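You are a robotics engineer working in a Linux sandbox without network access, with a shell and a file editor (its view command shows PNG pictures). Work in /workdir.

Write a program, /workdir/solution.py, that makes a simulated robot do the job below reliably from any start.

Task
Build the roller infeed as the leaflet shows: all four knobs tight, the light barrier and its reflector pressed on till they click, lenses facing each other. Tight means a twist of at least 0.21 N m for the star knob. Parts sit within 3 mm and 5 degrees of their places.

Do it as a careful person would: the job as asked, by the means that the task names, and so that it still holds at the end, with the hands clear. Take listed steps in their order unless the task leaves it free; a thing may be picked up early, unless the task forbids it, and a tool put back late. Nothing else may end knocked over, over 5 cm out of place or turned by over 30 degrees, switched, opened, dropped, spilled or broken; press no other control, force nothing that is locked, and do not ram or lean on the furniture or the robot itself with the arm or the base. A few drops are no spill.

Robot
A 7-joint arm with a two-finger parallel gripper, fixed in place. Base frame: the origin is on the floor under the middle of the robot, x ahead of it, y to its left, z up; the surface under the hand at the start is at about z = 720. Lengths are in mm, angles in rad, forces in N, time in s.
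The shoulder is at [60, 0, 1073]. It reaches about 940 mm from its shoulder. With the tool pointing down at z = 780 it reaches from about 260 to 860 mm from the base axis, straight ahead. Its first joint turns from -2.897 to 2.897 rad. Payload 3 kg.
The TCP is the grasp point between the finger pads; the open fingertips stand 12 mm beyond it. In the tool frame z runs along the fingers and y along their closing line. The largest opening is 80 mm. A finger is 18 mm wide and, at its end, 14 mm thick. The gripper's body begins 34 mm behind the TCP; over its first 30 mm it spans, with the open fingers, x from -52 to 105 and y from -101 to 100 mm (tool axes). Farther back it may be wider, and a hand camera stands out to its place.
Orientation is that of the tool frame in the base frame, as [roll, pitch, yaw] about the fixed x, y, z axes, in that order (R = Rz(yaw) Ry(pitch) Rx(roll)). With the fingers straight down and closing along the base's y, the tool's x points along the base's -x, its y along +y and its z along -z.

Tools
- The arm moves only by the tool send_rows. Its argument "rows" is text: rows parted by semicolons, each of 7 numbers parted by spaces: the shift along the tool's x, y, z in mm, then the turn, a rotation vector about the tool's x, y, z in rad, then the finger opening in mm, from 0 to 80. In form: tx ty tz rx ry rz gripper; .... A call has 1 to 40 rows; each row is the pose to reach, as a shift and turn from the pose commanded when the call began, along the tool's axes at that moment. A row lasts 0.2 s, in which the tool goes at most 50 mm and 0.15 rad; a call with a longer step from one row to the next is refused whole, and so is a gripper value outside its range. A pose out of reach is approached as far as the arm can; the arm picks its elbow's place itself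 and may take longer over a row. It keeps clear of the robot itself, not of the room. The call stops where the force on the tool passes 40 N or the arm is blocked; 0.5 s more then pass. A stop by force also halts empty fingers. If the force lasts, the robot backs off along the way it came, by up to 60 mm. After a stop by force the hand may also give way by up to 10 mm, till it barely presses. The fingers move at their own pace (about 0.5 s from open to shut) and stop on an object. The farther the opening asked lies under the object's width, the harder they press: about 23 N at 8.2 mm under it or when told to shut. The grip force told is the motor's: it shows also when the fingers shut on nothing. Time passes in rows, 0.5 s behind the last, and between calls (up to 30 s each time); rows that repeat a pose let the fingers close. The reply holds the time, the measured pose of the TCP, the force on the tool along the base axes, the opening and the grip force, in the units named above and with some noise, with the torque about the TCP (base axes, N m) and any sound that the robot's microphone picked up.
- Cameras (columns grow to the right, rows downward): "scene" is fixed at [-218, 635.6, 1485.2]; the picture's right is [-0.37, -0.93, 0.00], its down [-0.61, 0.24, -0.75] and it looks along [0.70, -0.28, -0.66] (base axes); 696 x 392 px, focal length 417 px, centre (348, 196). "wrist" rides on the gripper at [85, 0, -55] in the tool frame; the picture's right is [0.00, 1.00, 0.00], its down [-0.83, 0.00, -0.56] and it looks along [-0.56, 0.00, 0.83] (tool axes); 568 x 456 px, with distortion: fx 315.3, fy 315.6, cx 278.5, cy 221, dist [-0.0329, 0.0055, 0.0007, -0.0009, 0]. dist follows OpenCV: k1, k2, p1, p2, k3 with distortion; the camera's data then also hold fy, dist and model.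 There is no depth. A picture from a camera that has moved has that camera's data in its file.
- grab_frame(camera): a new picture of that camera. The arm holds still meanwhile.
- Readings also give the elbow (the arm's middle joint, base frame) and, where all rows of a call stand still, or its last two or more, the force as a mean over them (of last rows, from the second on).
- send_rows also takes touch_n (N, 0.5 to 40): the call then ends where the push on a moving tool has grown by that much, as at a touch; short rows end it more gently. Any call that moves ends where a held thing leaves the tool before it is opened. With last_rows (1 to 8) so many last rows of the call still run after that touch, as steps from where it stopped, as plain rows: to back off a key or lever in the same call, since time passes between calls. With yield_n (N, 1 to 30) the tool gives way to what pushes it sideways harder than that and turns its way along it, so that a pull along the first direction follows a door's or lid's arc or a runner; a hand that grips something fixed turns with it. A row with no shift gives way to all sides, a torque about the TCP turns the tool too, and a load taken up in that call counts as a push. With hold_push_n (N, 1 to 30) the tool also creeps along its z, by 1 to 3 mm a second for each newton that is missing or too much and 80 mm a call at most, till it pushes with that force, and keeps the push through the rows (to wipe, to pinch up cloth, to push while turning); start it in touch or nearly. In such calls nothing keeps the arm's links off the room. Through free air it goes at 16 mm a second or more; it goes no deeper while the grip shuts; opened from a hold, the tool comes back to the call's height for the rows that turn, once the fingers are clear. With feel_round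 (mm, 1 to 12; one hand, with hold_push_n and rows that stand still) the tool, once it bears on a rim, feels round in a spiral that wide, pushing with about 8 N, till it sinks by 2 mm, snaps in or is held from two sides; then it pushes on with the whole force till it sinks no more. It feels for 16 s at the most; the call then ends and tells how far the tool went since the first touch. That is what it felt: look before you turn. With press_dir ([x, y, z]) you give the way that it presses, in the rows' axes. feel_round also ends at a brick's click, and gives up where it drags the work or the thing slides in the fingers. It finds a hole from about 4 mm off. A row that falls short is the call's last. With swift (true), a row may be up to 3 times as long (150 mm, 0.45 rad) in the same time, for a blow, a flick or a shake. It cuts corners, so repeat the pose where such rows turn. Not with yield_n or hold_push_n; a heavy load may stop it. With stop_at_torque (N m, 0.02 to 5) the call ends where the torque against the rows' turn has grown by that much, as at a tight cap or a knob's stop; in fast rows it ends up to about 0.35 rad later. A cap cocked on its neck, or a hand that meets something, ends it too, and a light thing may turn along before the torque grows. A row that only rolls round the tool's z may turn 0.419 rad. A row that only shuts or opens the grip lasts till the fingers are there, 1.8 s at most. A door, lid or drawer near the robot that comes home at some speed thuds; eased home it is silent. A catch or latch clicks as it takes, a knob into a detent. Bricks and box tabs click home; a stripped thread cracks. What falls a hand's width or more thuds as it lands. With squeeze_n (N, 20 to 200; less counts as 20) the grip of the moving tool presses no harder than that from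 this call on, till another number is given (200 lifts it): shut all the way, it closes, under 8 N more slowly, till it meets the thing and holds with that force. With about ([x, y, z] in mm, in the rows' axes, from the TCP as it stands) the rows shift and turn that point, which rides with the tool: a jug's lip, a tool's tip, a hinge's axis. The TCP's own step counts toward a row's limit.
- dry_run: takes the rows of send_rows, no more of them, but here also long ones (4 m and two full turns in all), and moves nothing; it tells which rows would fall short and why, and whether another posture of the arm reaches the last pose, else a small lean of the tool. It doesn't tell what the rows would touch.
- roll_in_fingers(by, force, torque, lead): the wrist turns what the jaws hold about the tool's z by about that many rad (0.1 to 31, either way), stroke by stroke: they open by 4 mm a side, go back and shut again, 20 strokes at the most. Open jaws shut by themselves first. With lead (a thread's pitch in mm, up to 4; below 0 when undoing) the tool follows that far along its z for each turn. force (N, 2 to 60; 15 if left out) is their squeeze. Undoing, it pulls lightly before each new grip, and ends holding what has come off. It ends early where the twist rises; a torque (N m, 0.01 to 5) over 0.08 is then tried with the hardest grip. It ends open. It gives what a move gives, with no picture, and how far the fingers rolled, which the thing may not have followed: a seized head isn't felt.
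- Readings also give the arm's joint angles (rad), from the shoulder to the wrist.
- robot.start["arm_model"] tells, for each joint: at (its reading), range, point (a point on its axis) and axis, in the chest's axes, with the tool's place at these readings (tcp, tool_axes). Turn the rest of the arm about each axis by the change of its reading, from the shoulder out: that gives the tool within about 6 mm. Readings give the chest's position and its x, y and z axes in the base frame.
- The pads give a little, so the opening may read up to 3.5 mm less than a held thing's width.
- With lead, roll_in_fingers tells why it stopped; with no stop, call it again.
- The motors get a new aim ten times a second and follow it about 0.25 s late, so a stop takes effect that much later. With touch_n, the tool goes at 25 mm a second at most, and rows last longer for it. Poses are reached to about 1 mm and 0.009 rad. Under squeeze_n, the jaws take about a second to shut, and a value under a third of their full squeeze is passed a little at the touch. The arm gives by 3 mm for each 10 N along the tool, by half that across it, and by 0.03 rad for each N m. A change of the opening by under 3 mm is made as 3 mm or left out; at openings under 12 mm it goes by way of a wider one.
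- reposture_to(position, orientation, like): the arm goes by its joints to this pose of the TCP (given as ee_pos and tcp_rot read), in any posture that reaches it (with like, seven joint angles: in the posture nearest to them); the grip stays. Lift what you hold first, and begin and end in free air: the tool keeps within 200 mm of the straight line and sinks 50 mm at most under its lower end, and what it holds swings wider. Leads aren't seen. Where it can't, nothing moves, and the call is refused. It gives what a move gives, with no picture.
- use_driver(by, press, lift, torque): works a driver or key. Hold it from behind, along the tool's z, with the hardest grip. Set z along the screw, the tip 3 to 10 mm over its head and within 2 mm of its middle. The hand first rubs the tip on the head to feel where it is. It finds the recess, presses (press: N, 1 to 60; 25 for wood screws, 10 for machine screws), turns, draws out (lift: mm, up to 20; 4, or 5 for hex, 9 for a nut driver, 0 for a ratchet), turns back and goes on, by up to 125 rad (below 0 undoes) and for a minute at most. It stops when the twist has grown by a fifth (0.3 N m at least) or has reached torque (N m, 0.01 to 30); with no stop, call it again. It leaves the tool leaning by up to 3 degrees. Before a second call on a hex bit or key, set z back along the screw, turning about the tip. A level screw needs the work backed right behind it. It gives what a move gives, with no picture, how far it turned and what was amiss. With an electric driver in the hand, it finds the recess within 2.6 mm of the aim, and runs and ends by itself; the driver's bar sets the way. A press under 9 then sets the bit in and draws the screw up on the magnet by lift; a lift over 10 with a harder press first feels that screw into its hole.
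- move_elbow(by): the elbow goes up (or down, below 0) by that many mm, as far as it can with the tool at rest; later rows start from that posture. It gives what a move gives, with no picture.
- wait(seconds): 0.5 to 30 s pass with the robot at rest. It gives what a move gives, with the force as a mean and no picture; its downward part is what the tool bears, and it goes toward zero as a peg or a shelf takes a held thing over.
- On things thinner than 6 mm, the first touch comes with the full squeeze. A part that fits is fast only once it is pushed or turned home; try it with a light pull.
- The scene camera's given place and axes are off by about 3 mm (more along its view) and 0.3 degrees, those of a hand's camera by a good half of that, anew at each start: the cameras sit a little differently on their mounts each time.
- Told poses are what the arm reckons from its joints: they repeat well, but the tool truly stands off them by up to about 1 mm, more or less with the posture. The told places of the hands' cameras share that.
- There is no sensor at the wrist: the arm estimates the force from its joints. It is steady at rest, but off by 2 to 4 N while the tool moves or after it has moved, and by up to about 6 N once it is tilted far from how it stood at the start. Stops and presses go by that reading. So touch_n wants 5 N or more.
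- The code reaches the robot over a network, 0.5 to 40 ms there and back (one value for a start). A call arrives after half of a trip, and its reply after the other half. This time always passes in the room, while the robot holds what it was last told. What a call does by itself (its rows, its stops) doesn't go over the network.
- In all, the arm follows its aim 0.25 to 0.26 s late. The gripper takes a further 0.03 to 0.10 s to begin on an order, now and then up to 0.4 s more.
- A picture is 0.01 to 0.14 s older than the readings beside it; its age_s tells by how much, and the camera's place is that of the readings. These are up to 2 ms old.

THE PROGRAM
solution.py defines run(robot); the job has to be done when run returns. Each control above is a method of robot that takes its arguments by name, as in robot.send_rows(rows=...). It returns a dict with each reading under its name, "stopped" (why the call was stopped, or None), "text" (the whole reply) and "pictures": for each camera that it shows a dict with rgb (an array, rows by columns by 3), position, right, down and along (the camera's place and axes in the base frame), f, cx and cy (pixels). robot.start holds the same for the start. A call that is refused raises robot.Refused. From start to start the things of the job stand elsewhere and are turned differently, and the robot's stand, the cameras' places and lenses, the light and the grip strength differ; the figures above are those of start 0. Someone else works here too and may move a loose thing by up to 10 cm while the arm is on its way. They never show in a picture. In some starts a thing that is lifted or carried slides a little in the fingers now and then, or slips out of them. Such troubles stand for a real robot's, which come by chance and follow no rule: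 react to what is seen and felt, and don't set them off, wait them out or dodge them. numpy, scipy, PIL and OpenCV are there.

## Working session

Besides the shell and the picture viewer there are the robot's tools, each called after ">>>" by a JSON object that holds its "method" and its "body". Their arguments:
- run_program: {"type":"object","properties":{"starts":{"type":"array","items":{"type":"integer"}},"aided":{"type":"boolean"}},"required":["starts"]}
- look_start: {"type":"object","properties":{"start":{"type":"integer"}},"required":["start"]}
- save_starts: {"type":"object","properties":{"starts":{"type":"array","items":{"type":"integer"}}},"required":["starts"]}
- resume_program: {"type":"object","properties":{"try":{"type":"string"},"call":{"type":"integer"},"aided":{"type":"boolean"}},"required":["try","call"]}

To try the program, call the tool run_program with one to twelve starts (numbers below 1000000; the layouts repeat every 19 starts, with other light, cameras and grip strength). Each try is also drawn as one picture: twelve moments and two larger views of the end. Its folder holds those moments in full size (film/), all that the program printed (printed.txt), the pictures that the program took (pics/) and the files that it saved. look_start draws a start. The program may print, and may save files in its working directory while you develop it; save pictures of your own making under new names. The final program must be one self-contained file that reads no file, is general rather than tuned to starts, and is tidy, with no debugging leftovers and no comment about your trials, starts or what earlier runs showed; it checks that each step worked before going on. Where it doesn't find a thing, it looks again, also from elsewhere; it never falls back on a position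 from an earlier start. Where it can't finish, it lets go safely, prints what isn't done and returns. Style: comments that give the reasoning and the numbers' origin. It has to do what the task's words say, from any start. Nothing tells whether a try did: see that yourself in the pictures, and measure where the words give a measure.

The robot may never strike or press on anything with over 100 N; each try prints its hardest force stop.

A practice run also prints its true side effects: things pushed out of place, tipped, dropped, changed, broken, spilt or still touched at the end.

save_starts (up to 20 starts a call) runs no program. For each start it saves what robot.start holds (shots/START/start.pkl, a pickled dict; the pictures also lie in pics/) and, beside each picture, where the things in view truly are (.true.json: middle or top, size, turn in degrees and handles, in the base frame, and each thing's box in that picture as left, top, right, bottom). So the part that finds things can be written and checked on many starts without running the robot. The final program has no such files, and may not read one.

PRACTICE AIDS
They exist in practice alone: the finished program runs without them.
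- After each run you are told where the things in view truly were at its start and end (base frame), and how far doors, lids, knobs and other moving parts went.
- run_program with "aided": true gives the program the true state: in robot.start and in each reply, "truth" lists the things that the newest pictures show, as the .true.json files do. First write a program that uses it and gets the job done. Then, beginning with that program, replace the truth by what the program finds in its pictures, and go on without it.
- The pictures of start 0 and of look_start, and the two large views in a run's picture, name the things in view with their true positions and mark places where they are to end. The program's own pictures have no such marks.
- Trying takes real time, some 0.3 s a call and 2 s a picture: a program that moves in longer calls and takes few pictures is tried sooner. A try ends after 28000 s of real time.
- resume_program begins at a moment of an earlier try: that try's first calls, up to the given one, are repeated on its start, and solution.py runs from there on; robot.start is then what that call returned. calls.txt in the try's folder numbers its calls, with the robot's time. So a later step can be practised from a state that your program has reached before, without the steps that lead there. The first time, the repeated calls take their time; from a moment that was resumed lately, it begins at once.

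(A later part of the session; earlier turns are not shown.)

```bash
cd /workdir; cat src/30_vision.py
```

```text
# ---------------------------------------------------------------------------
# Pictures: projection, colours, and fitting a shape's edges.
# ---------------------------------------------------------------------------

# Ranges of warmth, greenness and lightness (see hues), each taken from the bench top's. That
# cancels a camera's colour cast and exposure. Grey lies 0.3 below the bench in warmth.
COLOURS = {"bench": [((-0.13, 0.38), (-0.07, 0.07), (-0.9, 0.5))],  # with the rollers' board
           "grey": [((-0.55, -0.17), (-0.12, 0.05), (-9, 9))],
           "metal": [((-0.55, -0.2), (-0.12, 0.05), (-0.45, 9))],
           "black": [((-0.6, -0.06), (-0.15, 0.1), (-9, -0.45)),
                     ((-0.6, 0.1), (-0.15, 0.1), (-9, -1.15)),  # too dark to have a hue
                     ((-0.55, -0.2), (-0.12, 0.05), (-9, -0.15))],  # with the lamp's sheen
           "green": [((-9, -0.12), (0.1, 9), (-9, 9))],
           "yellow": [((0.4, 9), (0.17, 9), (-9, 9))],
           "red": [((0.1, 9), (-9, -0.24), (-9, 9))],
           "blue": [((-9, -0.55), (-0.3, 0.12), (-9, 9))]}


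def hues(rgb):
    """Warmth, greenness and lightness. As logarithms, the first two don't change in a shadow."""
    red, green, blue = np.log(cv2.GaussianBlur(rgb, (0, 0), 0.8) + 4).transpose(2, 0, 1)
    return np.dstack([red - blue, green - (red + blue) / 2, (red + green + blue) / 3])


class Camera:
    """What is learnt about a camera: how it truly sits on its mount, and how it shows the bench."""

    def __init__(self):
        self.mount, self.tint = np.eye(4), None

    def learn_tint(self, views):
        """The bench is the common colour that is 0.3 warmer than the common grey."""
        seen = np.concatenate([hues(v.rgb)[::3, ::3, :2].reshape(-1, 2) for v in views])
        counts, warmth = np.histogram(seen[np.abs(seen[:, 1]) < 0.12, 0], 150, (-0.5, 1))
        counts = ndimage.gaussian_filter1d(counts.astype(float), 3)
        self.tint = np.array([warmth[30 + np.argmax(counts[30:] * counts[:-30])], 0])
        for width in (0.12, 0.06, 0.04):
            self.tint = np.median(seen[(np.abs(seen - self.tint) < (0.08, width)).all(1)], axis=0)


def told_pose(picture):
    """The camera's pose as the robot tells it; its axes come rounded."""
    axes = np.c_[picture["right"], picture["down"], picture["along"]]
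    return pose(picture["position"], Rotation.from_matrix(axes).as_matrix())


class View:
    """One picture with its camera's pose and lens, and the hand's pose when it was taken."""

    def __init__(self, picture, camera, tool=None, blinds=()):
        self.rgb = np.asarray(picture["rgb"])[..., :3].astype(np.float32)
        self.size = np.array(self.rgb.shape[1::-1])
        self.focal = np.array([picture["f"], picture.get("fy", picture["f"])])
        self.centre = np.array([picture["cx"], picture["cy"]])
        self.dist = np.asarray(picture.get("dist", np.zeros(5)), float)
        self.told, self.camera, self.tool = told_pose(picture), camera, tool
        self.blinds = list(blinds)  # (shape, pose) of what rides in front of the lens
        red, green, blue = self.rgb.transpose(2, 0, 1)
        # Brightness and two colour differences: linear in the pixels, so blur doesn't move an edge.
        self.tones = np.dstack([(red + green + blue) / 3, red - blue, green - (red + blue) / 2])
        self.shades = {}

    @property
    def pose(self):
        return self.told @ self.camera.mount

    @property
    def eye(self):
        return self.pose[:3, 3]

    def project(self, points):
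        """Pixels of points in the base frame (OpenCV's distortion model)."""
        local = apply(inverse(self.pose), points)
        depth = np.maximum(local[..., 2], 1e-3)
        x, y = (local[..., 0] / depth).clip(-2, 2), (local[..., 1] / depth).clip(-2, 2)
        k1, k2, p1, p2, k3 = self.dist
        r2 = x * x + y * y
        gain = 1 + r2 * (k1 + r2 * (k2 + r2 * k3)) + 2 * (p1 * y + p2 * x)
        return np.stack([x * gain + p2 * r2, y * gain + p1 * r2], -1) * self.focal + self.centre

    def within(self, pixels, margin=3):
        return ((pixels >= margin) & (pixels <= self.size - 1 - margin)).all(-1)

    def hidden(self, points, others=()):
        return hidden(points, self.eye, [*self.blinds, *others])

    def outline(self, *things):
        """The mask that these (shape, pose) fill."""
        mask = np.zeros(self.rgb.shape[:2], np.uint8)
        for shape, T in things:
            for prism in shape.solids:
                rims = self.project(apply(T, np.stack([prism.low, prism.high])))
                low, high = np.round(rims * 8).astype(np.int32)
                walls = np.stack([low, np.roll(low, -1, 0), np.roll(high, -1, 0), high], 1)
                for face in (low, high, *walls):
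                    cv2.fillPoly(mask, [face], 1, shift=3)
        return mask

    def clear(self, others=()):
        """The mask of what is neither a finger nor one of these things."""
        return 1 - cv2.dilate(self.outline(*self.blinds, *others), np.ones((5, 5), np.uint8))

    def depths(self, things):
        """For each pixel, how far off the nearest of these (shape, pose) is, or else the arm's reach."""
        nearest = np.full(self.rgb.shape[:2], 5000, np.float32)
        for shape, T in things:
            points = apply(T, shape.skin(1.4))
            pixels = self.project(points)
            inside = self.within(pixels, 0)
            column, row = np.rint(pixels[inside]).astype(int).T
            np.minimum.at(nearest, (row, column), np.linalg.norm(points[inside] - self.eye, axis=1))
        return cv2.erode(nearest, np.ones((5, 5), np.uint8))  # closes the gaps between the points

    def shade(self, colour):
        """For each pixel, from 0 to 1, how well it has this colour."""
        if colour not in self.shades:
            seen = hues(self.rgb) - np.r_[self.camera.tint, 0].astype(np.float32)
            bench = (np.abs(seen[..., :2]) < (0.08, 0.04)).all(2)
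            seen[..., 2] -= np.median(seen[..., 2][bench] if bench.mean() > 0.01 else seen[..., 2])
            room = [(np.minimum(seen - low, high - seen) / np.float32([0.08, 0.04, 0.2])).min(2)
                    for low, high in np.float32(COLOURS[colour]).transpose(0, 2, 1)]
            self.shades[colour] = (0.5 + np.max(room, axis=0)).clip(0, 1)
        return self.shades[colour]

    def solid(self, colour):
        """Like shade, but a sensor's housing is taken as a whole, with its lens."""
        shade = self.shade(colour)
        if colour in ("red", "blue"):
            shade = shade.copy()
            for rim in cv2.findContours(np.uint8(shade > 0.5), cv2.RETR_EXTERNAL, cv2.CHAIN_APPROX_SIMPLE)[0]:
                cv2.fillConvexPoly(shade, cv2.convexHull(rim), 1)
        return shade


def sample(image, pixels):
    """Bilinear values of an image at an array of pixel positions."""
    grid = np.asarray(pixels, np.float32)
    flat = grid.reshape(-1, 2)
    rows = np.resize(flat, (-(-len(flat) // 512), 512, 2))  # remap limits a row's length
    values = cv2.remap(image, rows[..., 0], rows[..., 1], cv2.INTER_LINEAR,
                       borderMode=cv2.BORDER_REPLICATE)
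    return values.reshape(-1, *image.shape[2:])[:len(flat)].reshape(*grid.shape[:-1], *image.shape[2:])


def edge_matches(view, shape, T, reach, others=(), by_colour=False):
    """Searches across each visible edge of the shape for that edge in the picture.

    Returns the shape's points, the pixels found for them, the edges' normals in the picture,
    and how many points were tried.
    """
    eye = apply(inverse(T), view.eye)
    mm_per_pixel = max(np.linalg.norm(eye - shape.middle), 60) / view.focal[0]
    points, run, out = shape.edge_points(eye, 4 * mm_per_pixel)
    world = apply(T, points)
    pixels = view.project(world)
    keep = view.within(pixels, reach + 3)
    keep[keep] = ~view.hidden(apply(T, points + 0.6 * out)[keep], others)
    points, run, out, pixels = points[keep], run[keep], out[keep], pixels[keep]
    if not len(points):
        return points, pixels, pixels, 0
    along = unit(view.project(apply(T, points + 0.1 * run)) - pixels)
    normal = along[:, ::-1] * [1, -1]
    outward = ((view.project(apply(T, points + 0.1 * out)) - pixels) * normal).sum(1)
    normal *= np.where(outward < 0, -1, 1)[:, None]
    steps = np.arange(-reach - 3, reach + 3.01, 0.5)
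    grid = (pixels[:, None, None] + steps[None, :, None, None] * normal[:, None, None]
            + np.array([-1.0, 0, 1])[None, None, :, None] * along[:, None, None])
    if by_colour:
        # Only the outer outline counts: there the part's colour ends.
        rim = sample(view.outline((shape, T)).astype(np.float32), pixels + 2.5 * normal) < 0.3
        total = np.cumsum(sample(view.solid(shape.colour), grid).mean(2), axis=1)
        strength = (2 * total[:, 5:-7] - total[:, :-12] - total[:, 10:-2]) / 5 * rim[:, None]
        least, tried = 0.3, int(rim.sum())
    else:
        profile = sample(view.tones, grid).mean(2)
        strength = np.linalg.norm(profile[:, 8:-4] - profile[:, 4:-8], axis=2)
        least, tried = 6.0, len(points)  # grain leaves about 2 grey levels here
    steps = steps[6:-6]
    peak = np.zeros(strength.shape, bool)
    peak[:, 1:-1] = (strength[:, 1:-1] >= strength[:, :-2]) & (strength[:, 1:-1] > strength[:, 2:])
    best = (strength * peak * np.exp(-0.5 * (steps / reach) ** 2)).argmax(1).clip(1, len(steps) - 2)
    row = np.arange(len(best))
    before, top, after = (strength[row, best + k] for k in (-1, 0, 1))
    offset = steps[best] + 0.25 * (after - before) / np.maximum(2 * top - before - after, 1e-6)
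    good = peak[row, best] & (top > least)
    return points[good], (pixels + offset[:, None] * normal)[good], normal[good], tried


def settle(residuals, start, spread, scale):
    """Robust Gauss-Newton: least pixel residuals, with each unknown held to 0 +- its spread.

    Errors along one edge go together, so a point counts as if it were good to only 1 px.
    """
    x, spread = np.array(start, float), np.asarray(spread, float)
    probes = np.diag(np.minimum(spread, 1) * 1e-3)
    for _ in range(4):
        r = residuals(x)
        J = np.stack([(residuals(x + h) - r) / h.sum() for h in probes], 1)
        weight = 1 / (1 + (r / scale) ** 2) ** 2
        normal = J.T @ (J * weight[:, None]) + np.diag(spread ** -2)
        x -= np.linalg.solve(normal, J.T @ (weight * r) + x / spread ** 2)
    return x


def misses(view, T, matches):
    points, pixels, normal, _ = matches
    return ((view.project(apply(T, points)) - pixels) * normal).sum(1)


# The rounds of a fit: how many pixels each searches across an edge, and whether by colour alone.
COARSE = ((16, True), (10, True), (5, True), (3, False), (2, False), (2, False))
FINE = ((6, False), (4, False), (3, False), (2, False), (2, False))
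WIDE = ((10, False), *FINE)
Fit = collections.namedtuple("Fit", "pose share tried")


def fit(views, shape, T, spread, pivot=None, rounds=COARSE, others=()):
    """Fits a shape's pose to pictures, from the guess T.

    `spread` says how far the guess may be off (3 shifts, 3 turns) in the axes of `pivot`, by
    default the base's axes at the part's middle.
    """
    pivot = shift(*apply(T, shape.middle)) if pivot is None else pivot
    rest, x = inverse(pivot) @ T, np.zeros(6)
    views = [v for v in views if v.within(v.project(apply(T, shape.probes[1]))).any()]
    if not views:
        return Fit(T, 0.0, 0)

    def placed(x):
        return pivot @ nudge(x) @ rest

    for reach, by_colour in rounds:
        found = [edge_matches(v, shape, placed(x), reach, others, by_colour) for v in views]

        def residuals(x):
            return np.concatenate([misses(v, placed(x), m) for v, m in zip(views, found)])

        x = settle(residuals, x, spread, 0.6 * reach)
    return agreement(views, shape, placed(x), others)


def agreement(views, shape, T, others=()):
    """The share of the shape's visible edge points that lie on an edge in the pictures, and their number."""
    found = [edge_matches(v, shape, T, 2, others) for v in views]
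    tried = sum(m[3] for m in found)
    return Fit(T, sum((np.abs(misses(v, T, m)) < 0.9).sum() for v, m in zip(views, found)) / max(tried, 1), tried)
```

```bash
cd /workdir; cat src/35_search.py src/38_relief.py
```

```text
# ---------------------------------------------------------------------------
# Searching for a part whose pose isn't known.
# ---------------------------------------------------------------------------

class Volume:
    """A box of cells over the bench, each with the share of the views that show a colour there.

    A view says nothing about the cells behind a known thing, nor about those before one of that colour.
    """

    def __init__(self, views, colour, region, cell, known=()):
        self.origin, size = region
        self.cell, self.corner = cell, np.array([-size[0] / 2, -size[1] / 2, cell / 2])
        self.count = (np.array(size) // cell).astype(int)
        points = apply(self.origin, self.corner + cell * np.indices(self.count).reshape(3, -1).T)
        votes, voters = np.zeros((2, len(points)))
        alike = [thing for thing in known if thing[0].colour in (colour, "metal" if colour == "grey" else colour)]
        for view in views:
            pixels = view.project(points)
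            inside = view.within(pixels)
            if inside.any():
                shade, depth = sample(np.dstack([view.solid(colour), view.depths(known) * view.clear(alike)]),
                                      pixels[inside]).T
                shown = np.linalg.norm(points[inside] - view.eye, axis=1) < depth
                votes[inside] += shade * shown
                voters[inside] += shown
        # A cell that no view shows counts as half filled.
        self.filled = (((votes + 0.1) / (voters + 0.2)) ** 2).reshape(self.count)

    def peaks(self, height, most):
        """Places at that height which are fuller than their surroundings."""
        layer = self.filled[..., int(min(height // self.cell, self.count[2] - 1))]
        spot = ndimage.gaussian_filter(layer, 6 / self.cell) - ndimage.gaussian_filter(layer, 22 / self.cell)
        found = np.argwhere((spot == ndimage.maximum_filter(spot, 5)) & (spot > 0.08))
        found = found[np.argsort(-spot[tuple(found.T)])[:most]]
        return np.c_[self.corner[:2] + self.cell * found, np.full(len(found), height)]

    def score(self, shape, axes, middles):
        """How full each pose of the shape is, less how full the shell round it is.

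        The shell counts half, as the cells behind a part look full too.
        """
        means = []
        for probes in shape.probes:
            points = (probes - shape.middle) @ axes.transpose(0, 2, 1) + middles[:, None]
            index = np.rint((points - self.corner) / self.cell).astype(int).clip(0, self.count - 1)
            filled = self.filled[index[..., 0], index[..., 1], index[..., 2]]
            means.append(np.where(points[..., 2] > -2, filled, 0).mean(1))
        return means[0] - means[1] / 2

    def search(self, shape, rests, anchor=None):
        """Likely (score, pose) of a shape, the best first: lying in one of these ways or, with none, anyhow.

        Its anchor is tried on every peak at many turns. The best turn of each sector then climbs
        by steps along and about the shape's own axes.
        """
        lever = shape.middle - (shape.probes[0].mean(0) if anchor is None else anchor)
        if rests:
            yaws = Rotation.from_rotvec(np.outer(np.radians(np.arange(0, 360, 7.5)), Z)).as_matrix()
            tries = [((yaws @ rest[:3, :3]).reshape(8, -1, 3, 3), place) for rest in rests
                     for place in self.peaks(apply(rest, shape.middle - lever)[2], 40)]
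        else:
            jitter = Rotation.from_rotvec(np.random.default_rng(0).uniform(-0.7, 0.7, (16, 3))).as_matrix()
            sectors = Rotation.create_group("O").as_matrix()[:, None] @ jitter
            tries = [(sectors, place) for height in range(10, self.cell * self.count[2], 12)
                     for place in self.peaks(height, 5)]
        if not tries:
            return []
        axes, middles = [], []
        for sectors, place in tries:
            turns = sectors.reshape(-1, 3, 3)
            scores = self.score(shape, turns, place + turns @ lever).reshape(len(sectors), -1)
            axes += list(sectors[np.arange(len(sectors)), scores.argmax(1)])
            middles += [place] * len(sectors)
        axes = np.array(axes)
        middles = middles + axes @ lever
        scores = self.score(shape, axes, middles)
        for size in np.geomspace(max(shape.radius / 3, 8), 1.5, 10):
            for move in np.r_[np.eye(6), -np.eye(6)] * size:
                shifts, turns = axes @ move[:3], axes @ move[3:] / shape.radius
                if rests:
                    shifts, turns = shifts * (X + Y), turns * Z
                k = np.flatnonzero(np.linalg.norm(shifts + turns * shape.radius, axis=1) > size / 2)
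                if len(k):
                    tried = Rotation.from_rotvec(turns[k]).as_matrix() @ axes[k], middles[k] + shifts[k]
                    new = self.score(shape, *tried)
                    up = new > scores[k]
                    axes[k[up]], middles[k[up]], scores[k[up]] = tried[0][up], tried[1][up], new[up]
            keep = np.argsort(-scores)[:max(len(scores) * 2 // 3, 250)]
            axes, middles, scores = axes[keep], middles[keep], scores[keep]
        return [(score, self.origin @ pose(middle - turned @ shape.middle, turned))
                for score, turned, middle in zip(scores, axes, middles) if score > 0.25]


def rivals(shape, scored, places, ways):
    """Sorts poses into groups that claim the same place, each with its few different attitudes."""
    groups, tops = [], []
    for score, T in scored:
        k = next((k for k, group in enumerate(groups) if shape.overlaps(T, shape, group[0])), None)
        if k is None and len(groups) < places:
            groups.append([T])
            tops.append(score)
        elif k is not None and len(groups[k]) < ways and score > 0.65 * tops[k]:
            moved = [shift(*apply(U, shape.middle) - apply(T, shape.middle)) @ T for U in groups[k]]
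            if all(shape.apart(M, U) > min(0.09 * shape.radius, 4.5) for M, U in zip(moved, groups[k])):
                groups[k].append(T)
    return groups


LYING = (8, 8, 4, 0.01, 0.01, 0.3)  # how far a guess may be off for a part on the bench
ANYHOW = (8, 8, 8, 0.3, 0.3, 0.3)
# True fits put 0.7 to 1.0 of their edge points on an edge; look-alikes reach about 0.6.
GOOD, SURE = 0.55, 0.7


def locate(views, kind, region, known, most, anyhow=False, hunches=()):
    """Up to so many fits of parts of this kind in the region, other than the known things.

    `hunches` are more groups of poses to try, for parts that their colour doesn't give away.
    """
    shape, spread, found = kind.shape, ANYHOW if anyhow else LYING, []
    scored = Volume(views, shape.colour, region, 3 if anyhow else 4, known).search(shape, None if anyhow else kind.looks)
    for group, rounds in [*((group, COARSE) for group in rivals(shape, scored, most + 3, 12 if anyhow else 6)),
                          *((group, WIDE) for group in hunches)]:
        fits = [fit(views, shape, T, spread, rounds=rounds, others=known) for T in group]
        for vector in np.random.default_rng(0).normal(0, 0.2, (12 * anyhow, 3)):  # a near miss may be turned wrong
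            best = max(fits, key=lambda f: f.share)
            if 0.4 < best.share < SURE:
                T = turned_about(best.pose, apply(best.pose, shape.middle), vector)
                fits.append(fit(views, shape, T, spread, others=known))
        fits = [f for f in fits if convincing(f, 2 * shape.radius) and credible(views, shape, f, known)]
        if fits:
            found.append(max(fits, key=lambda f: f.share))
        if sum(f.share > SURE for f in distinct(shape, found)) >= most:
            break
    return distinct(shape, found)[:most]


def convincing(found, least):
    """Whether a fit with at least so many points agrees better than it might by chance."""
    return found.tried > least and found.share > GOOD + found.tried ** -0.5


def credible(views, shape, found, known):
    """Whether a fit lies on edges, has the right colour and keeps out of the known things."""
    return (found.share > GOOD and coloured(views, shape, found.pose, known) > 0.5
            and not any(shape.overlaps(found.pose, *thing, share=0.25) for thing in known))


def distinct(shape, fits):
    """The fits, the best first, without those that overlap a better one."""
    kept = []
    for f in sorted(fits, key=lambda f: -f.share):
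        if not any(shape.overlaps(f.pose, shape, other.pose) for other in kept):
            kept.append(f)
    return kept


def coloured(views, shape, T, others=()):
    """The share of the shape's visible bulk that has its colour in the pictures."""
    points, seen = apply(T, shape.probes[0]), [np.zeros(1)]
    for view in views:
        pixels = view.project(points)
        shown = view.within(pixels) & ~view.hidden(points, others)
        if shown.any():
            seen.append(sample(view.solid(shape.colour), pixels[shown]))
    return np.concatenate(seen).mean()


def locate_frame(views, region, cell):
    """The frame's best fit, or None. Its two ends differ only in the notches, so both are tried."""
    poses = Volume(views, FRAME.colour, region, cell).search(FRAME, [np.eye(4)], anchor=np.array([0, 74, 30]))

    def best(guesses):
        return max((fit(views, FRAME, T, (15, 15, 1, 0.003, 0.003, 0.1), rounds=WIDE) for T in guesses),
                   key=lambda f: f.share ** 3 * f.tried)

    if not poses:
        return None
    rough = best(T for group in rivals(FRAME, poses, 4, 3) for T in group).pose
    found = best(rough @ shift(x) @ turn(Z * a) for x in np.arange(-60, 61, 15) for a in (0, HALF))
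    return found if convincing(found, 55) else None


def pushed_poses(views, assembly, T):
    """Poses within 11 cm of T on the bench at which the members of an assembly have their colours."""
    steps, yaws = np.arange(-110, 111, 5.0), np.arange(-4, 5) * 0.08
    shifts = np.stack(np.meshgrid(steps, steps, [0], indexing="ij"), -1)
    scores = np.zeros((len(yaws), len(steps), len(steps)))
    for (k, yaw), view, (shape, U) in itertools.product(enumerate(yaws), views, assembly.members):
        inner, shell = (apply(T @ turn(Z * yaw) @ U, probes[:40]) for probes in shape.probes)
        filled = [sample(view.solid(shape.colour), view.project(points + shifts)).mean(2) for points in (inner, shell)]
        scores[k] += filled[0] - filled[1] / 2
    peaks = np.argwhere(scores == ndimage.maximum_filter(scores, 3))
    peaks = peaks[np.argsort(-scores[tuple(peaks.T)])[:6]]
    return [shift(steps[i], steps[j]) @ T @ turn(Z * yaws[k]) for k, i, j in peaks]


def calibrate(far, near, camera, frame):
    """Finds how the camera sits on its mount, together with the frame's pose, from views all round.

    The camera's spreads are the task's 3 mm and 0.3 degrees. The frame is held on the bench top, or
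    its height would trade off against the camera's. The far views lead, as the same error is fewer
    pixels there.
    """
    def placed(x):
        camera.mount = nudge(x[6:])
        return level(frame) @ nudge(x[:6])

    def residuals(x):
        T = placed(x)
        return np.concatenate([misses(v, T, m) for v, m in zip(views, found)])

    spread = np.array([5, 5, 0.1, 0.003, 0.003, 0.02, 3, 3, 3, 0.005, 0.005, 0.005])
    for x in [0 * spread, *np.random.default_rng(0).normal(0, spread / 2, (8, 12))]:
        for views, reach in [*((far, r) for r in (8, 5, 3)), *((far + near, r) for r in (8, 5, 3, 2, 2))]:
            found = [edge_matches(v, FRAME, placed(x), reach) for v in views]
            x = settle(residuals, x, spread, 0.6 * reach)
        if agreement(near, FRAME, placed(x)).share > 0.8:
            return placed(x)
    raise Setback("the pictures of the frame don't agree")


def patch(view, T, centre, a, b, others):
    """Pixels of a small rectangle on a part's face, or None if the face is turned away or hidden."""
    steps = np.linspace(-1, 1, 5)
    points = apply(T, [centre + i * a + j * b for i in steps for j in steps])
    outward = T[:3, :3] @ unit(np.cross(a, b))
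    pixels = view.project(points)
    facing = outward @ unit(view.eye - points[12])
    if facing > 0.35 and view.within(pixels).all() and not view.hidden(points + outward, others).any():
        return pixels
    return None


def marks_agree(view, kind, T, others):
    """Whether a picture bears out that a sensor's lens and socket are where this pose has them.

    The lens is the one spot that lacks the housing's colour. The socket is a shaded pit in its end.
    """
    depth, height = kind.shape.corners[:, 1:].max(0)
    for side, z in itertools.product((1, -1), (LENS_HEIGHT, height - LENS_HEIGHT)):
        pixels = patch(view, T, np.array([0, side * depth, z]), 4 * Z * side, 5 * X, others)
        if pixels is not None:
            if (sample(view.shade(kind.shape.colour), pixels).mean() < 0.5) != (side > 0 and z == LENS_HEIGHT):
                return False
    for side, z in ((-1, 0), (1, height)):
        parts = [patch(view, T, np.array([0, y, z]), 3.5 * X * side, w * Y, others)
                 for y, w in ((0, 1.5), (depth - 2.2, 0.6), (2.2 - depth, 0.6))]
        if all(p is not None for p in parts):
            middle, *rim = (np.log(sample(view.rgb.max(2), p).mean() + 4) for p in parts)
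            if (abs(middle - np.mean(rim)) > 0.12) != (side < 0):
                return False
    return True


# ---------------------------------------------------------------------------
# What stands in the way: heights over the bench, on a grid in the base frame.
# ---------------------------------------------------------------------------

CELL = 2.0
GRID_CORNER, GRID_SIZE = np.array([-500.0, -1100.0]), (800, 1100)  # covers all that the arm reaches
GRID = GRID_CORNER + CELL * np.indices(GRID_SIZE, np.float32).transpose(1, 2, 0)
# The leaflets are tents of card. Stereo shows them leaning back by 31 degrees, 262 mm high.
LEAFLET_SLOPE, TALLEST = np.tan(np.radians(59)), 280.0


def cells(points):
    index = np.rint((points[..., :2] - GRID_CORNER) / CELL).astype(int).clip(0, np.array(GRID_SIZE) - 1)
    return index[..., 0], index[..., 1]


def grown(grid, by):
    size = 2 * int(round(by / CELL)) + 1
    form = cv2.MORPH_ELLIPSE if size < 30 else cv2.MORPH_RECT  # wide ellipses are slow
    return cv2.dilate(grid, cv2.getStructuringElement(form, (size, size)))


def stereo(left, right, known):
    """Points on whatever has texture and isn't known, from two views side by side."""
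    width, height = left.size
    focal, base = left.focal[0], right.eye - left.eye
    down = unit(np.cross(left.pose[:3, 2], base))
    u, v = np.meshgrid(np.arange(width), np.arange(height))
    rays = np.dstack([(u - width / 2) / focal, (v - height / 2) / focal, np.ones(u.shape)]) @ np.array(
        [unit(base), down, np.cross(unit(base), down)])
    greys, usable = [], []
    for view in (left, right):
        pixels = view.project(view.eye + 100 * rays)
        greys.append(sample(cv2.GaussianBlur(view.tones[..., 0], (0, 0), 0.7), pixels).astype(np.uint8))
        usable.append(view.within(pixels) & (sample(cv2.erode(view.clear(known), np.ones((11, 11))), pixels) > 0))
    matcher = cv2.StereoSGBM_create(0, 64, 7, P1=200, P2=1600, disp12MaxDiff=1, uniquenessRatio=15,
                                    speckleWindowSize=150, speckleRange=1, mode=cv2.STEREO_SGBM_MODE_HH)
    padded = [cv2.copyMakeBorder(grey, 0, 0, 64, 0, cv2.BORDER_REPLICATE) for grey in greys]
    disparity = matcher.compute(*padded)[:, 64:] / 16
    textured = np.abs(cv2.Sobel(greys[0], cv2.CV_32F, 1, 0)) / 8 > 3  # grey levels a pixel: over the grain
    good = (disparity > 5) & textured & usable[0] & usable[1][v, (u - disparity).astype(int).clip(0, width - 1)]
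    return left.eye + rays[good] * (focal * np.linalg.norm(base) / disparity[good])[:, None]


def bench_behind(views, points, known=(), inset=1):
    """For each point, in how many views the bench's colour, or a known thing, shows there."""
    count = np.zeros(len(points), int)
    for view in views:
        mask = (np.uint8(view.shade("bench") > 0.5) | view.outline(*known)) & view.clear()
        pixels = view.project(points)
        inside = view.within(pixels)
        if inside.any():
            count[inside] += sample(cv2.erode(mask, np.ones((2 * inset + 1,) * 2)), pixels[inside]) > 0
    return count


def leaflet_heights(points, bare):
    """Heights of the leaflets, of which stereo gives only the print.

    Each is the best vote for a foot line. It runs on till the bench shows bare, and what lies
    behind its ridge counts as just as high.
    """
    heights = np.zeros(GRID_SIZE, np.float32)
    points = points[(points[:, 2] > TABLE + 60) & (points[:, 2] < TABLE + TALLEST)][::3]
    while len(points) > 100:
        back = (points[:, 2] - TABLE) / LEAFLET_SLOPE
        votes = []
        for angle in np.radians(np.arange(360)):
            way = np.array([np.cos(angle), np.sin(angle)])
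            counts, edges = np.histogram(points[:, :2] @ way - back, 400, (0, 1600))
            counts = np.convolve(counts, [1, 2, 1], "same") / 2
            votes.append((counts.max(), edges[counts.argmax()] + 2, way))
        count, foot, way = max(votes, key=lambda vote: vote[0])
        if count < 100:
            break
        along = np.array([-way[1], way[0]])
        off, at = np.abs(points[:, :2] @ way - back - foot), points[:, :2] @ along
        line = np.median(at[off < 6]) + np.arange(-450, 451, CELL)
        open_bench = bare[cells(line[:, None] * along + (foot + 25) * way)]
        low = line[(line < line[225]) & open_bench].max(initial=line[0])
        high = line[(line > line[225]) & open_bench].min(initial=line[-1])
        ramp = ((GRID @ way - foot) * LEAFLET_SLOPE).clip(0, TALLEST)
        if high - low > 100 and points[off < 6, 2].std() > 25:  # not a sliver, nor a low heap
            heights = np.maximum(heights, ramp * (np.abs(GRID @ along - (low + high) / 2) < (high - low) / 2))
        points = points[(off > 25) | (np.abs(at - (low + high) / 2) > (high - low) / 2 + 25) & (off > 6)]
    return heights.astype(np.float32)


def inland(bare):
    """For each cell, how far it lies within the rim of the bench top as seen."""
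    _, labels, sizes, _ = cv2.connectedComponentsWithStats(np.uint8(bare))
    rim = cv2.convexHull(cv2.findNonZero(np.uint8(labels == 1 + sizes[1:, cv2.CC_STAT_AREA].argmax())))
    return CELL * cv2.distanceTransform(cv2.fillConvexPoly(np.zeros(GRID_SIZE, np.uint8), rim, 1), cv2.DIST_L2, 5)


def clutter_heights(points, bare):
    """Heights of the other things. A true surface gives several points in each 10 mm cube.

    Plain faces give no stereo: what covers the bench counts as high as the points near it, up to 50 mm.
    """
    points = points[(points[:, 2] > TABLE + 20) & (points[:, 2] < TABLE + TALLEST)]
    _, cube, count = np.unique(points // 10, axis=0, return_inverse=True, return_counts=True)
    points = points[count[cube] >= 6]
    heights = np.zeros(GRID_SIZE, np.float32)
    np.maximum.at(heights, cells(points), points[:, 2] - TABLE)
    covered = cv2.morphologyEx(np.uint8(~bare & (inland(bare) > 24)), cv2.MORPH_OPEN, np.ones((7, 7)))
    heights *= grown(covered, 12)
    return np.maximum(heights, np.minimum(grown(heights, 100), 50) * covered)
```

```bash
cd /workdir/dev; cat x_log.py x_drop.py mk.sh rs.sh lg.sh ed.py st.py rv.py; ls ../runs | tail -50
```

```text
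# ---- development wrapper ----
import pickle, time, traceback
np.set_printoptions(suppress=True, precision=2, linewidth=220)
RESUME = None
UNTIL = None
class Proxy:
    def __init__(s, robot):
        s.r, s.n, s.f, s.t0, s.start, s.Refused, s.truth, s.metas = robot, 0, open('log.txt', 'w'), time.time(), robot.start, robot.Refused, None, []
        s.clock = 0; s.spent = collections.Counter()
    def log(s, *a):
        print('%4d %4.0f %4.0f' % (s.n, time.time() - s.t0, s.clock), *a, file=s.f, flush=True)
    def __getattr__(s, name):
        def call(**k):
            t = time.time(); o = getattr(s.r, name)(**k); s.spent[name] += time.time() - t; s.n += 1; s.last = o; s.clock = o.get('clock', s.clock)
            if o.get('truth'): s.truth = o['truth']
            if name != 'grab_frame':
                extra = o['text'].split(']]')[-1].replace('\n', ' ')[:170]
                rows = k.pop('rows', '')
                s.log('  .', name[:4], rows.count(';') + 1, {a: b for a, b in k.items() if a not in ('press_dir', 'like', 'position', 'orientation')} or '', o['ee_pos'], 'F', o['force'], 'Tz', o['ft_torque'][2], 'gap', o['finger_gap'], 'q3 %.2f' % o['joint angles'][2], extra)
            return o
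        return call
def short(x):
    if isinstance(x, np.ndarray) and x.shape == (4, 4): return str(np.r_[x[:3, 3], turn_of(x)])
    if isinstance(x, Move): return 'Move(hold %s w%.0f take %s leave %s goal %s lean %.0f %s)' % (short(x.hold.pose), x.hold.width, x.take, x.leave, short(x.goal), np.degrees(angle_between((x.goal @ x.hold.pose)[:3, 2], -Z)), 'SEAT' if x.seated else 'stop')
    if isinstance(x, Part): return '%s@%s' % (x.kind.name, x.middle.round(1))
    if isinstance(x, Seat): return 'seat%d' % [s is x for s in SEATS].index(True)
    if isinstance(x, Fit): return 'Fit(%.2f/%d)' % x[1:]
    if isinstance(x, (tuple, list)): return '[' + ' '.join(map(short, x[:4])) + ']'
    if isinstance(x, (float, np.floating)): return '%.2f' % x
    if isinstance(x, View): return 'v%d' % x.n
    return '' if callable(x) else str(x)[:60]
plain_run, plain_look = run, Bench.look
def run(robot):
    P = Proxy(robot); G = globals(); fits = []; jobs = []
    def look(self):
        v = plain_look(self); v.n = P.n; v.truth = P.last.get('truth')
        p = {k: x for k, x in P.last['pictures']['wrist'].items() if k != 'rgb'}; j = jobs[0]
        with open('views.pkl', 'ab') as f:
            pickle.dump(dict(p, n=P.n, tool=self.arm.tool, gap=self.arm.gap, truth=v.truth, mount=self.camera.mount, tint=self.camera.tint, frame=self.frame, mounted=len(self.mounted),
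                loose=[(q.kind.name, q.pose) for q in self.loose], held=j.part and ([q is j.part for q in self.loose].index(True), j.hold.pose)), f)
        return v
    Bench.look = look
    def true_of(part):
        ts = [t for t in P.truth or [] if t['name'] == part.kind.name]
        if not ts: return ''
        t = min(ts, key=lambda t: np.linalg.norm(t['centre'] - part.middle))
        return 'truth off %s yaw %s tilt %s' % ((part.middle - t['centre']).round(1), t['yaw'], t['tilt'])
    plain_agreement = agreement
    def agree(*a, **k):
        f = plain_agreement(*a, **k); fits.append(f); return f
    G['agreement'] = agree
    def spy(cls, name, after=None):
        plain = getattr(cls, name)
        def wrapped(self, *a, **k):
            n0 = len(fits); before = self.hold.pose if name == 'see_hold' else a[0].pose if name in ('confirm', 'read_marks') else None
            try: r = plain(self, *a, **k)
            except Exception as e:
                P.log(name, short(a), 'RAISED', repr(e), short(fits[n0:][-4:])); raise
            P.log(name, short(a), '->', short(r), (short(fits[n0:][:1] + fits[n0:][-1:]) + 'x%d' % (len(fits) - n0)) if len(fits) > n0 else '', after(self, a, r, before) if after else ''); del fits[:]
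            return r
        setattr(cls, name, wrapped)
    spy(Bench, 'confirm', lambda s, a, r, b: 'moved %s %s' % (six_of(inverse(b) @ a[0].pose), true_of(a[0])))
    spy(Bench, 'read_marks', lambda s, a, r, b: 'turned %s' % turn_of(inverse(b) @ a[0].pose))
    spy(Bench, 'frame_in', lambda s, a, r, b: 'd %s' % (six_of(inverse(s.frame) @ r) * [1, 1, 1, 1e3, 1e3, 1e3]))
    spy(Bench, 'find_missing', lambda s, a, r, b: 'missing %s; last %s' % ([k.name for k in KINDS if s.missing(k)], [(short(p), p.pose[2, :3].round(2), true_of(p)) for p in s.loose[-1:]]))
    spy(Bench, 'search'); spy(Bench, 'review', lambda s, a, r, b: len(s.loose)); spy(Bench, 'explore', lambda s, a, r, b: six_of(s.camera.mount))
    spy(Job, 'see_hold', lambda s, a, r, b: 'slid %s %s' % (six_of(inverse(s.hold.pose) @ b), true_of(s.part)))
    spy(Bench, 'travel', lambda s, a, r, b: 'err %s' % (six_of(inverse(s.arm.aim) @ s.arm.tool) * [1, 1, 1, 1e3, 1e3, 1e3]))
    spy(Job, 'plan'); spy(Job, 'lower', lambda s, a, r, b: 'off %s' % six_of(inverse(a[0]) @ s.arm.tool @ inverse(s.hold.pose)))
    spy(Job, 'feel_in'); spy(Job, 'lift'); spy(Job, 'start_thread'); spy(Job, 'free_turn', lambda s, a, r, b: len(r))
    spy(Job, 'see_star', lambda s, a, r, b: 'yaw %.0f %s' % (np.degrees(bearing(a[0].pose[:3, 0])) % 72, true_of(a[0])))
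    plain_fill, plain_init = Job.fill, Job.__init__
    def init(self, r):
        plain_init(self, r); jobs.append(self)
    Job.__init__ = init
    def fill(self, seat):
        b = self.bench; P.log('=== FILL', short(seat), seat.kind.name)
        pickle.dump(dict(n=P.n, frame=b.frame, mount=b.camera.mount, tint=b.camera.tint, fixed=b.fixed.astype(np.float16), spots=b.spots, mounted=len(b.mounted), loose=[(p.kind.name, p.pose) for p in b.loose], opening=b.arm.opening, aim=b.arm.aim, camera=b.arm.camera, linkage=b.arm.linkage.__dict__), open('state%02d.pkl' % len(b.mounted), 'wb'))
        plain_fill(self, seat)
    Job.fill = fill
    if RESUME:
        S = pickle.load(open(RESUME, 'rb')); P.n = S['n']
        class A(Arm):
            def __init__(a, r):
                a.robot, a.linkage = r, Linkage.__new__(Linkage); a.linkage.__dict__.update(S['linkage']); a.camera = S['camera']
                a.do(r.send_rows, rows='0 0 0 0 0 0 %s' % S['opening']); a.opening = S['opening']
        G['Arm'] = A
        def build(self):
            b = self.bench; b.frame, b.camera.mount, b.camera.tint, b.fixed, b.spots = S['frame'], S['mount'], S['tint'], S['fixed'].astype(np.float32), S['spots']
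            b.mounted = SEATS[:S['mounted']]; b.loose = [Part({k.name: k for k in KINDS}[n], T) for n, T in S['loose']]
            if 'experiment' in G: return experiment(self, P)
            for seat in SEATS[S['mounted']:UNTIL]: self.fill(seat)
        Job.build = build
    try: plain_run(P)
    except Exception: print(traceback.format_exc()[-900:])
    print('calls', P.n, 'real %.0f' % (time.time() - P.t0), 'sim %.0f' % P.clock, {k[:4]: round(v) for k, v in P.spent.items()})


# ---- development: let go of parts at random, to exercise the recovery ----
DROP = {'roller': 0.2, 'end stop': 0.4, 'guide rail': 0.3, 'star knob': 0.15, 'reflector': 0.25, 'light barrier': 0.25}
plain_travel, plain_follow, DS = Bench.travel, Arm.follow, dict(at=None, rng=None, done=collections.Counter())
def travel_(self, goal, part=None, hold=None):
    if DS['rng'] is None: DS['rng'] = np.random.default_rng(int(abs(self.frame[0, 3]) * 1e4) if self.frame is not None else 0) if self.frame is not None and self.mounted is not None and self.loose else None
    k = len(self.mounted)
    if part is not None and DS['rng'].random() < DROP[part.kind.name] and not DS['done'][k]:
        DS['at'] = DS['rng'].random() ** 0.5; DS['done'][k] += 1; DS['part'] = part
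    try: plain_travel(self, goal, part, hold)
    finally: DS['at'] = None
def follow_(self, poses, **o):
    if DS['at'] is None: return plain_follow(self, poses, **o)
    k = max(int(DS['at'] * (len(poses) - 2)), 1); DS['at'] = None; g = self.gap
    if k > 30: plain_follow(self, poses[:k - 10]); poses = poses[k - 10:]; k = 10
    rows = ";".join(" ".join(f"{n:.4f}" for n in (*six_of(inverse(self.aim) @ T), 0 if i < k else min(g + 20, 80))) for i, T in enumerate(poses[:k + 3]))
    self.do(self.robot.send_rows, rows=rows); self.robot.log('DROPPED', DS['part'].kind.name, self.tool[:3, 3].round())
    plain_follow(self, [shift(z=z) @ self.aim for z in (0, 0, 0)]) if False else None
    self.opening = min(g + 20, 80); self.gap = 0.0
    raise Setback('dropped for the test')
Bench.travel, Arm.follow = travel_, follow_
#!/bin/bash
cd /workdir; cat src/*.py "$@" > solution.py; python -m py_compile solution.py && wc -l solution.py
#!/bin/bash
# rs.sh [RUN STATE UNTIL] [extra files]: build for resuming; no args = whole runs
cd /workdir
if [ -z "$1" ]; then sed -i "s|^RESUME = .*|RESUME = None|; s|^UNTIL = .*|UNTIL = None|" dev/x_log.py
else sed -i "s|^RESUME = .*|RESUME = '/workdir/runs/$1/state$2.pkl'|; s|^UNTIL = .*|UNTIL = $3|" dev/x_log.py; fi
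shift; shift; shift; dev/mk.sh dev/x_log.py "$@"
#!/bin/bash
# lg.sh RUN from to [grep -v pattern]
f=$(ls -d /workdir/runs/$1*)/log.txt
awk -v a=${2:-0} -v b=${3:-99999} '$1>=a && $1<=b' $f | grep -Ev "${4:-  \. |travel| plan }" | sed -e 's/Fit//g' -e 's/  */ /g' -e 's/-0\. /0 /g' -e 's/ 0\. / 0 /g' -e 's/; the commanded pose now.*//' -e 's/star knob/knob/g' -e 's/-> None//' -e 's/the force on the tool changed by as much as was asked/touch/' | cut -d' ' -f2,5- | cut -c1-${W:-190}
def sub(f,a,b,n=1):
    import glob; f=glob.glob('/workdir/src/%s*'%f)[0] if f[0].isdigit() else f
    s=open(f).read(); assert s.count(a)>=1,(f,a); open(f,'w').write(s.replace(a,b,n))
def cut(f,a,b,new):
    import glob; f=glob.glob('/workdir/src/%s*'%f)[0] if f[0].isdigit() else f
    s=open(f).read(); i=s.index(a); j=s.index(b,i+1) if b else len(s); open(f,'w').write(s[:i]+new+s[j:])
from rv import *
START=pickle.load(open('/workdir/shots/0/start.pkl','rb'))
class Fake: start=START
def job_of(run,k):
    S=pickle.load(open(glob.glob('/workdir/runs/%s*/state%02d.pkl'%(run,k))[0],'rb')); j=Job(Fake()); b=j.bench
    b.frame,b.camera.mount,b.camera.tint,b.fixed,b.spots=S['frame'],S['mount'],S['tint'],S['fixed'].astype(np.float32),S['spots']
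    b.mounted=SEATS[:S['mounted']]; b.loose=[Part(NAMES[n],T) for n,T in S['loose']]; b.arm.linkage.__dict__.update(S['linkage']); return j
def show(b,H=None,top=150):
    B=b.facing(); j,i=np.meshgrid(np.arange(650),np.arange(400)); c=cells(apply(B,np.dstack([j*2-650,420-i*2,0*i])))
    H=(Relief(b.fixed,b.things(),None,8).tight if H is None else H)[c]; im=cv2.applyColorMap((H.clip(0,top)*255/top).astype(np.uint8),cv2.COLORMAP_TURBO); im[H<1]=0
    return im
from sv import *
import time
def views_of(run):
    d=glob.glob('/workdir/runs/%s*'%run)[0]; out={}
    with open(d+'/views.pkl','rb') as f:
        while True:
            try: p=pickle.load(f)
            except EOFError: break
            p['dir']=d; out[p['n']]=p
    for p,f in zip(list(out.values())[::-1],sorted(glob.glob(d+'/pics/*_wrist.png'),key=lambda f:-int(os.path.basename(f).split('_')[0]))): p['file']=f
    return out
def view_of(p):
    if 'rgb' not in p: p['rgb']=cv2.imread(p['file'])[...,::-1]
    c=Camera(); c.mount,c.tint=p['mount'],p['tint']; v=View(p,c,p['tool'],[(fingers(round(p['gap']),2),p['tool'])]); v.n=p['n']; return v
def things_of(p):
    L=[(NAMES[n].shape,T) for n,T in p['loose']]
    if p['held']: L[p['held'][0]]=(L[p['held'][0]][0],p['tool']@inverse(p['held'][1]))
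    return [(FRAME,p['frame'])]+[(s.kind.shape,p['frame']@s.pose) for s in SEATS[:p['mounted']]]+L
if __name__=='__main__':
    A=views_of(sys.argv[1]); ims=[]; sc=float(sys.argv[3]) if len(sys.argv)>3 else 1.5
    for n in eval(sys.argv[2]):
        n=min(k for k in A if k>=n); v=view_of(A[n]); th=things_of(A[n]); im=draw(v,th if len(sys.argv)<5 else [],sc,th); cv2.putText(im,str(n),(5,20),0,0.7,(0,0,255),2); ims.append(im)
    mont(ims,min(len(ims),int(2000/(568*sc))),'/workdir/v/a.png')
026_start19
027_start19
028_start0
028_start1
028_start2
028_start3
029_start10
029_start11
029_start4
029_start5
029_start6
029_start7
029_start8
029_start9
030_start0
030_start12
030_start13
030_start14
030_start15
030_start16
030_start17
030_start18
031_start0
031_start12
031_start13
031_start14
031_start96
031_start97
031_start98
031_start99
032_start13
033_start13
034_start97
035_start97
036_start100
036_start101
036_start102
036_start103
036_start104
036_start105
036_start106
036_start107
037_start108
037_start109
037_start110
037_start111
037_start112
037_start113
037_start114
037_start115
```

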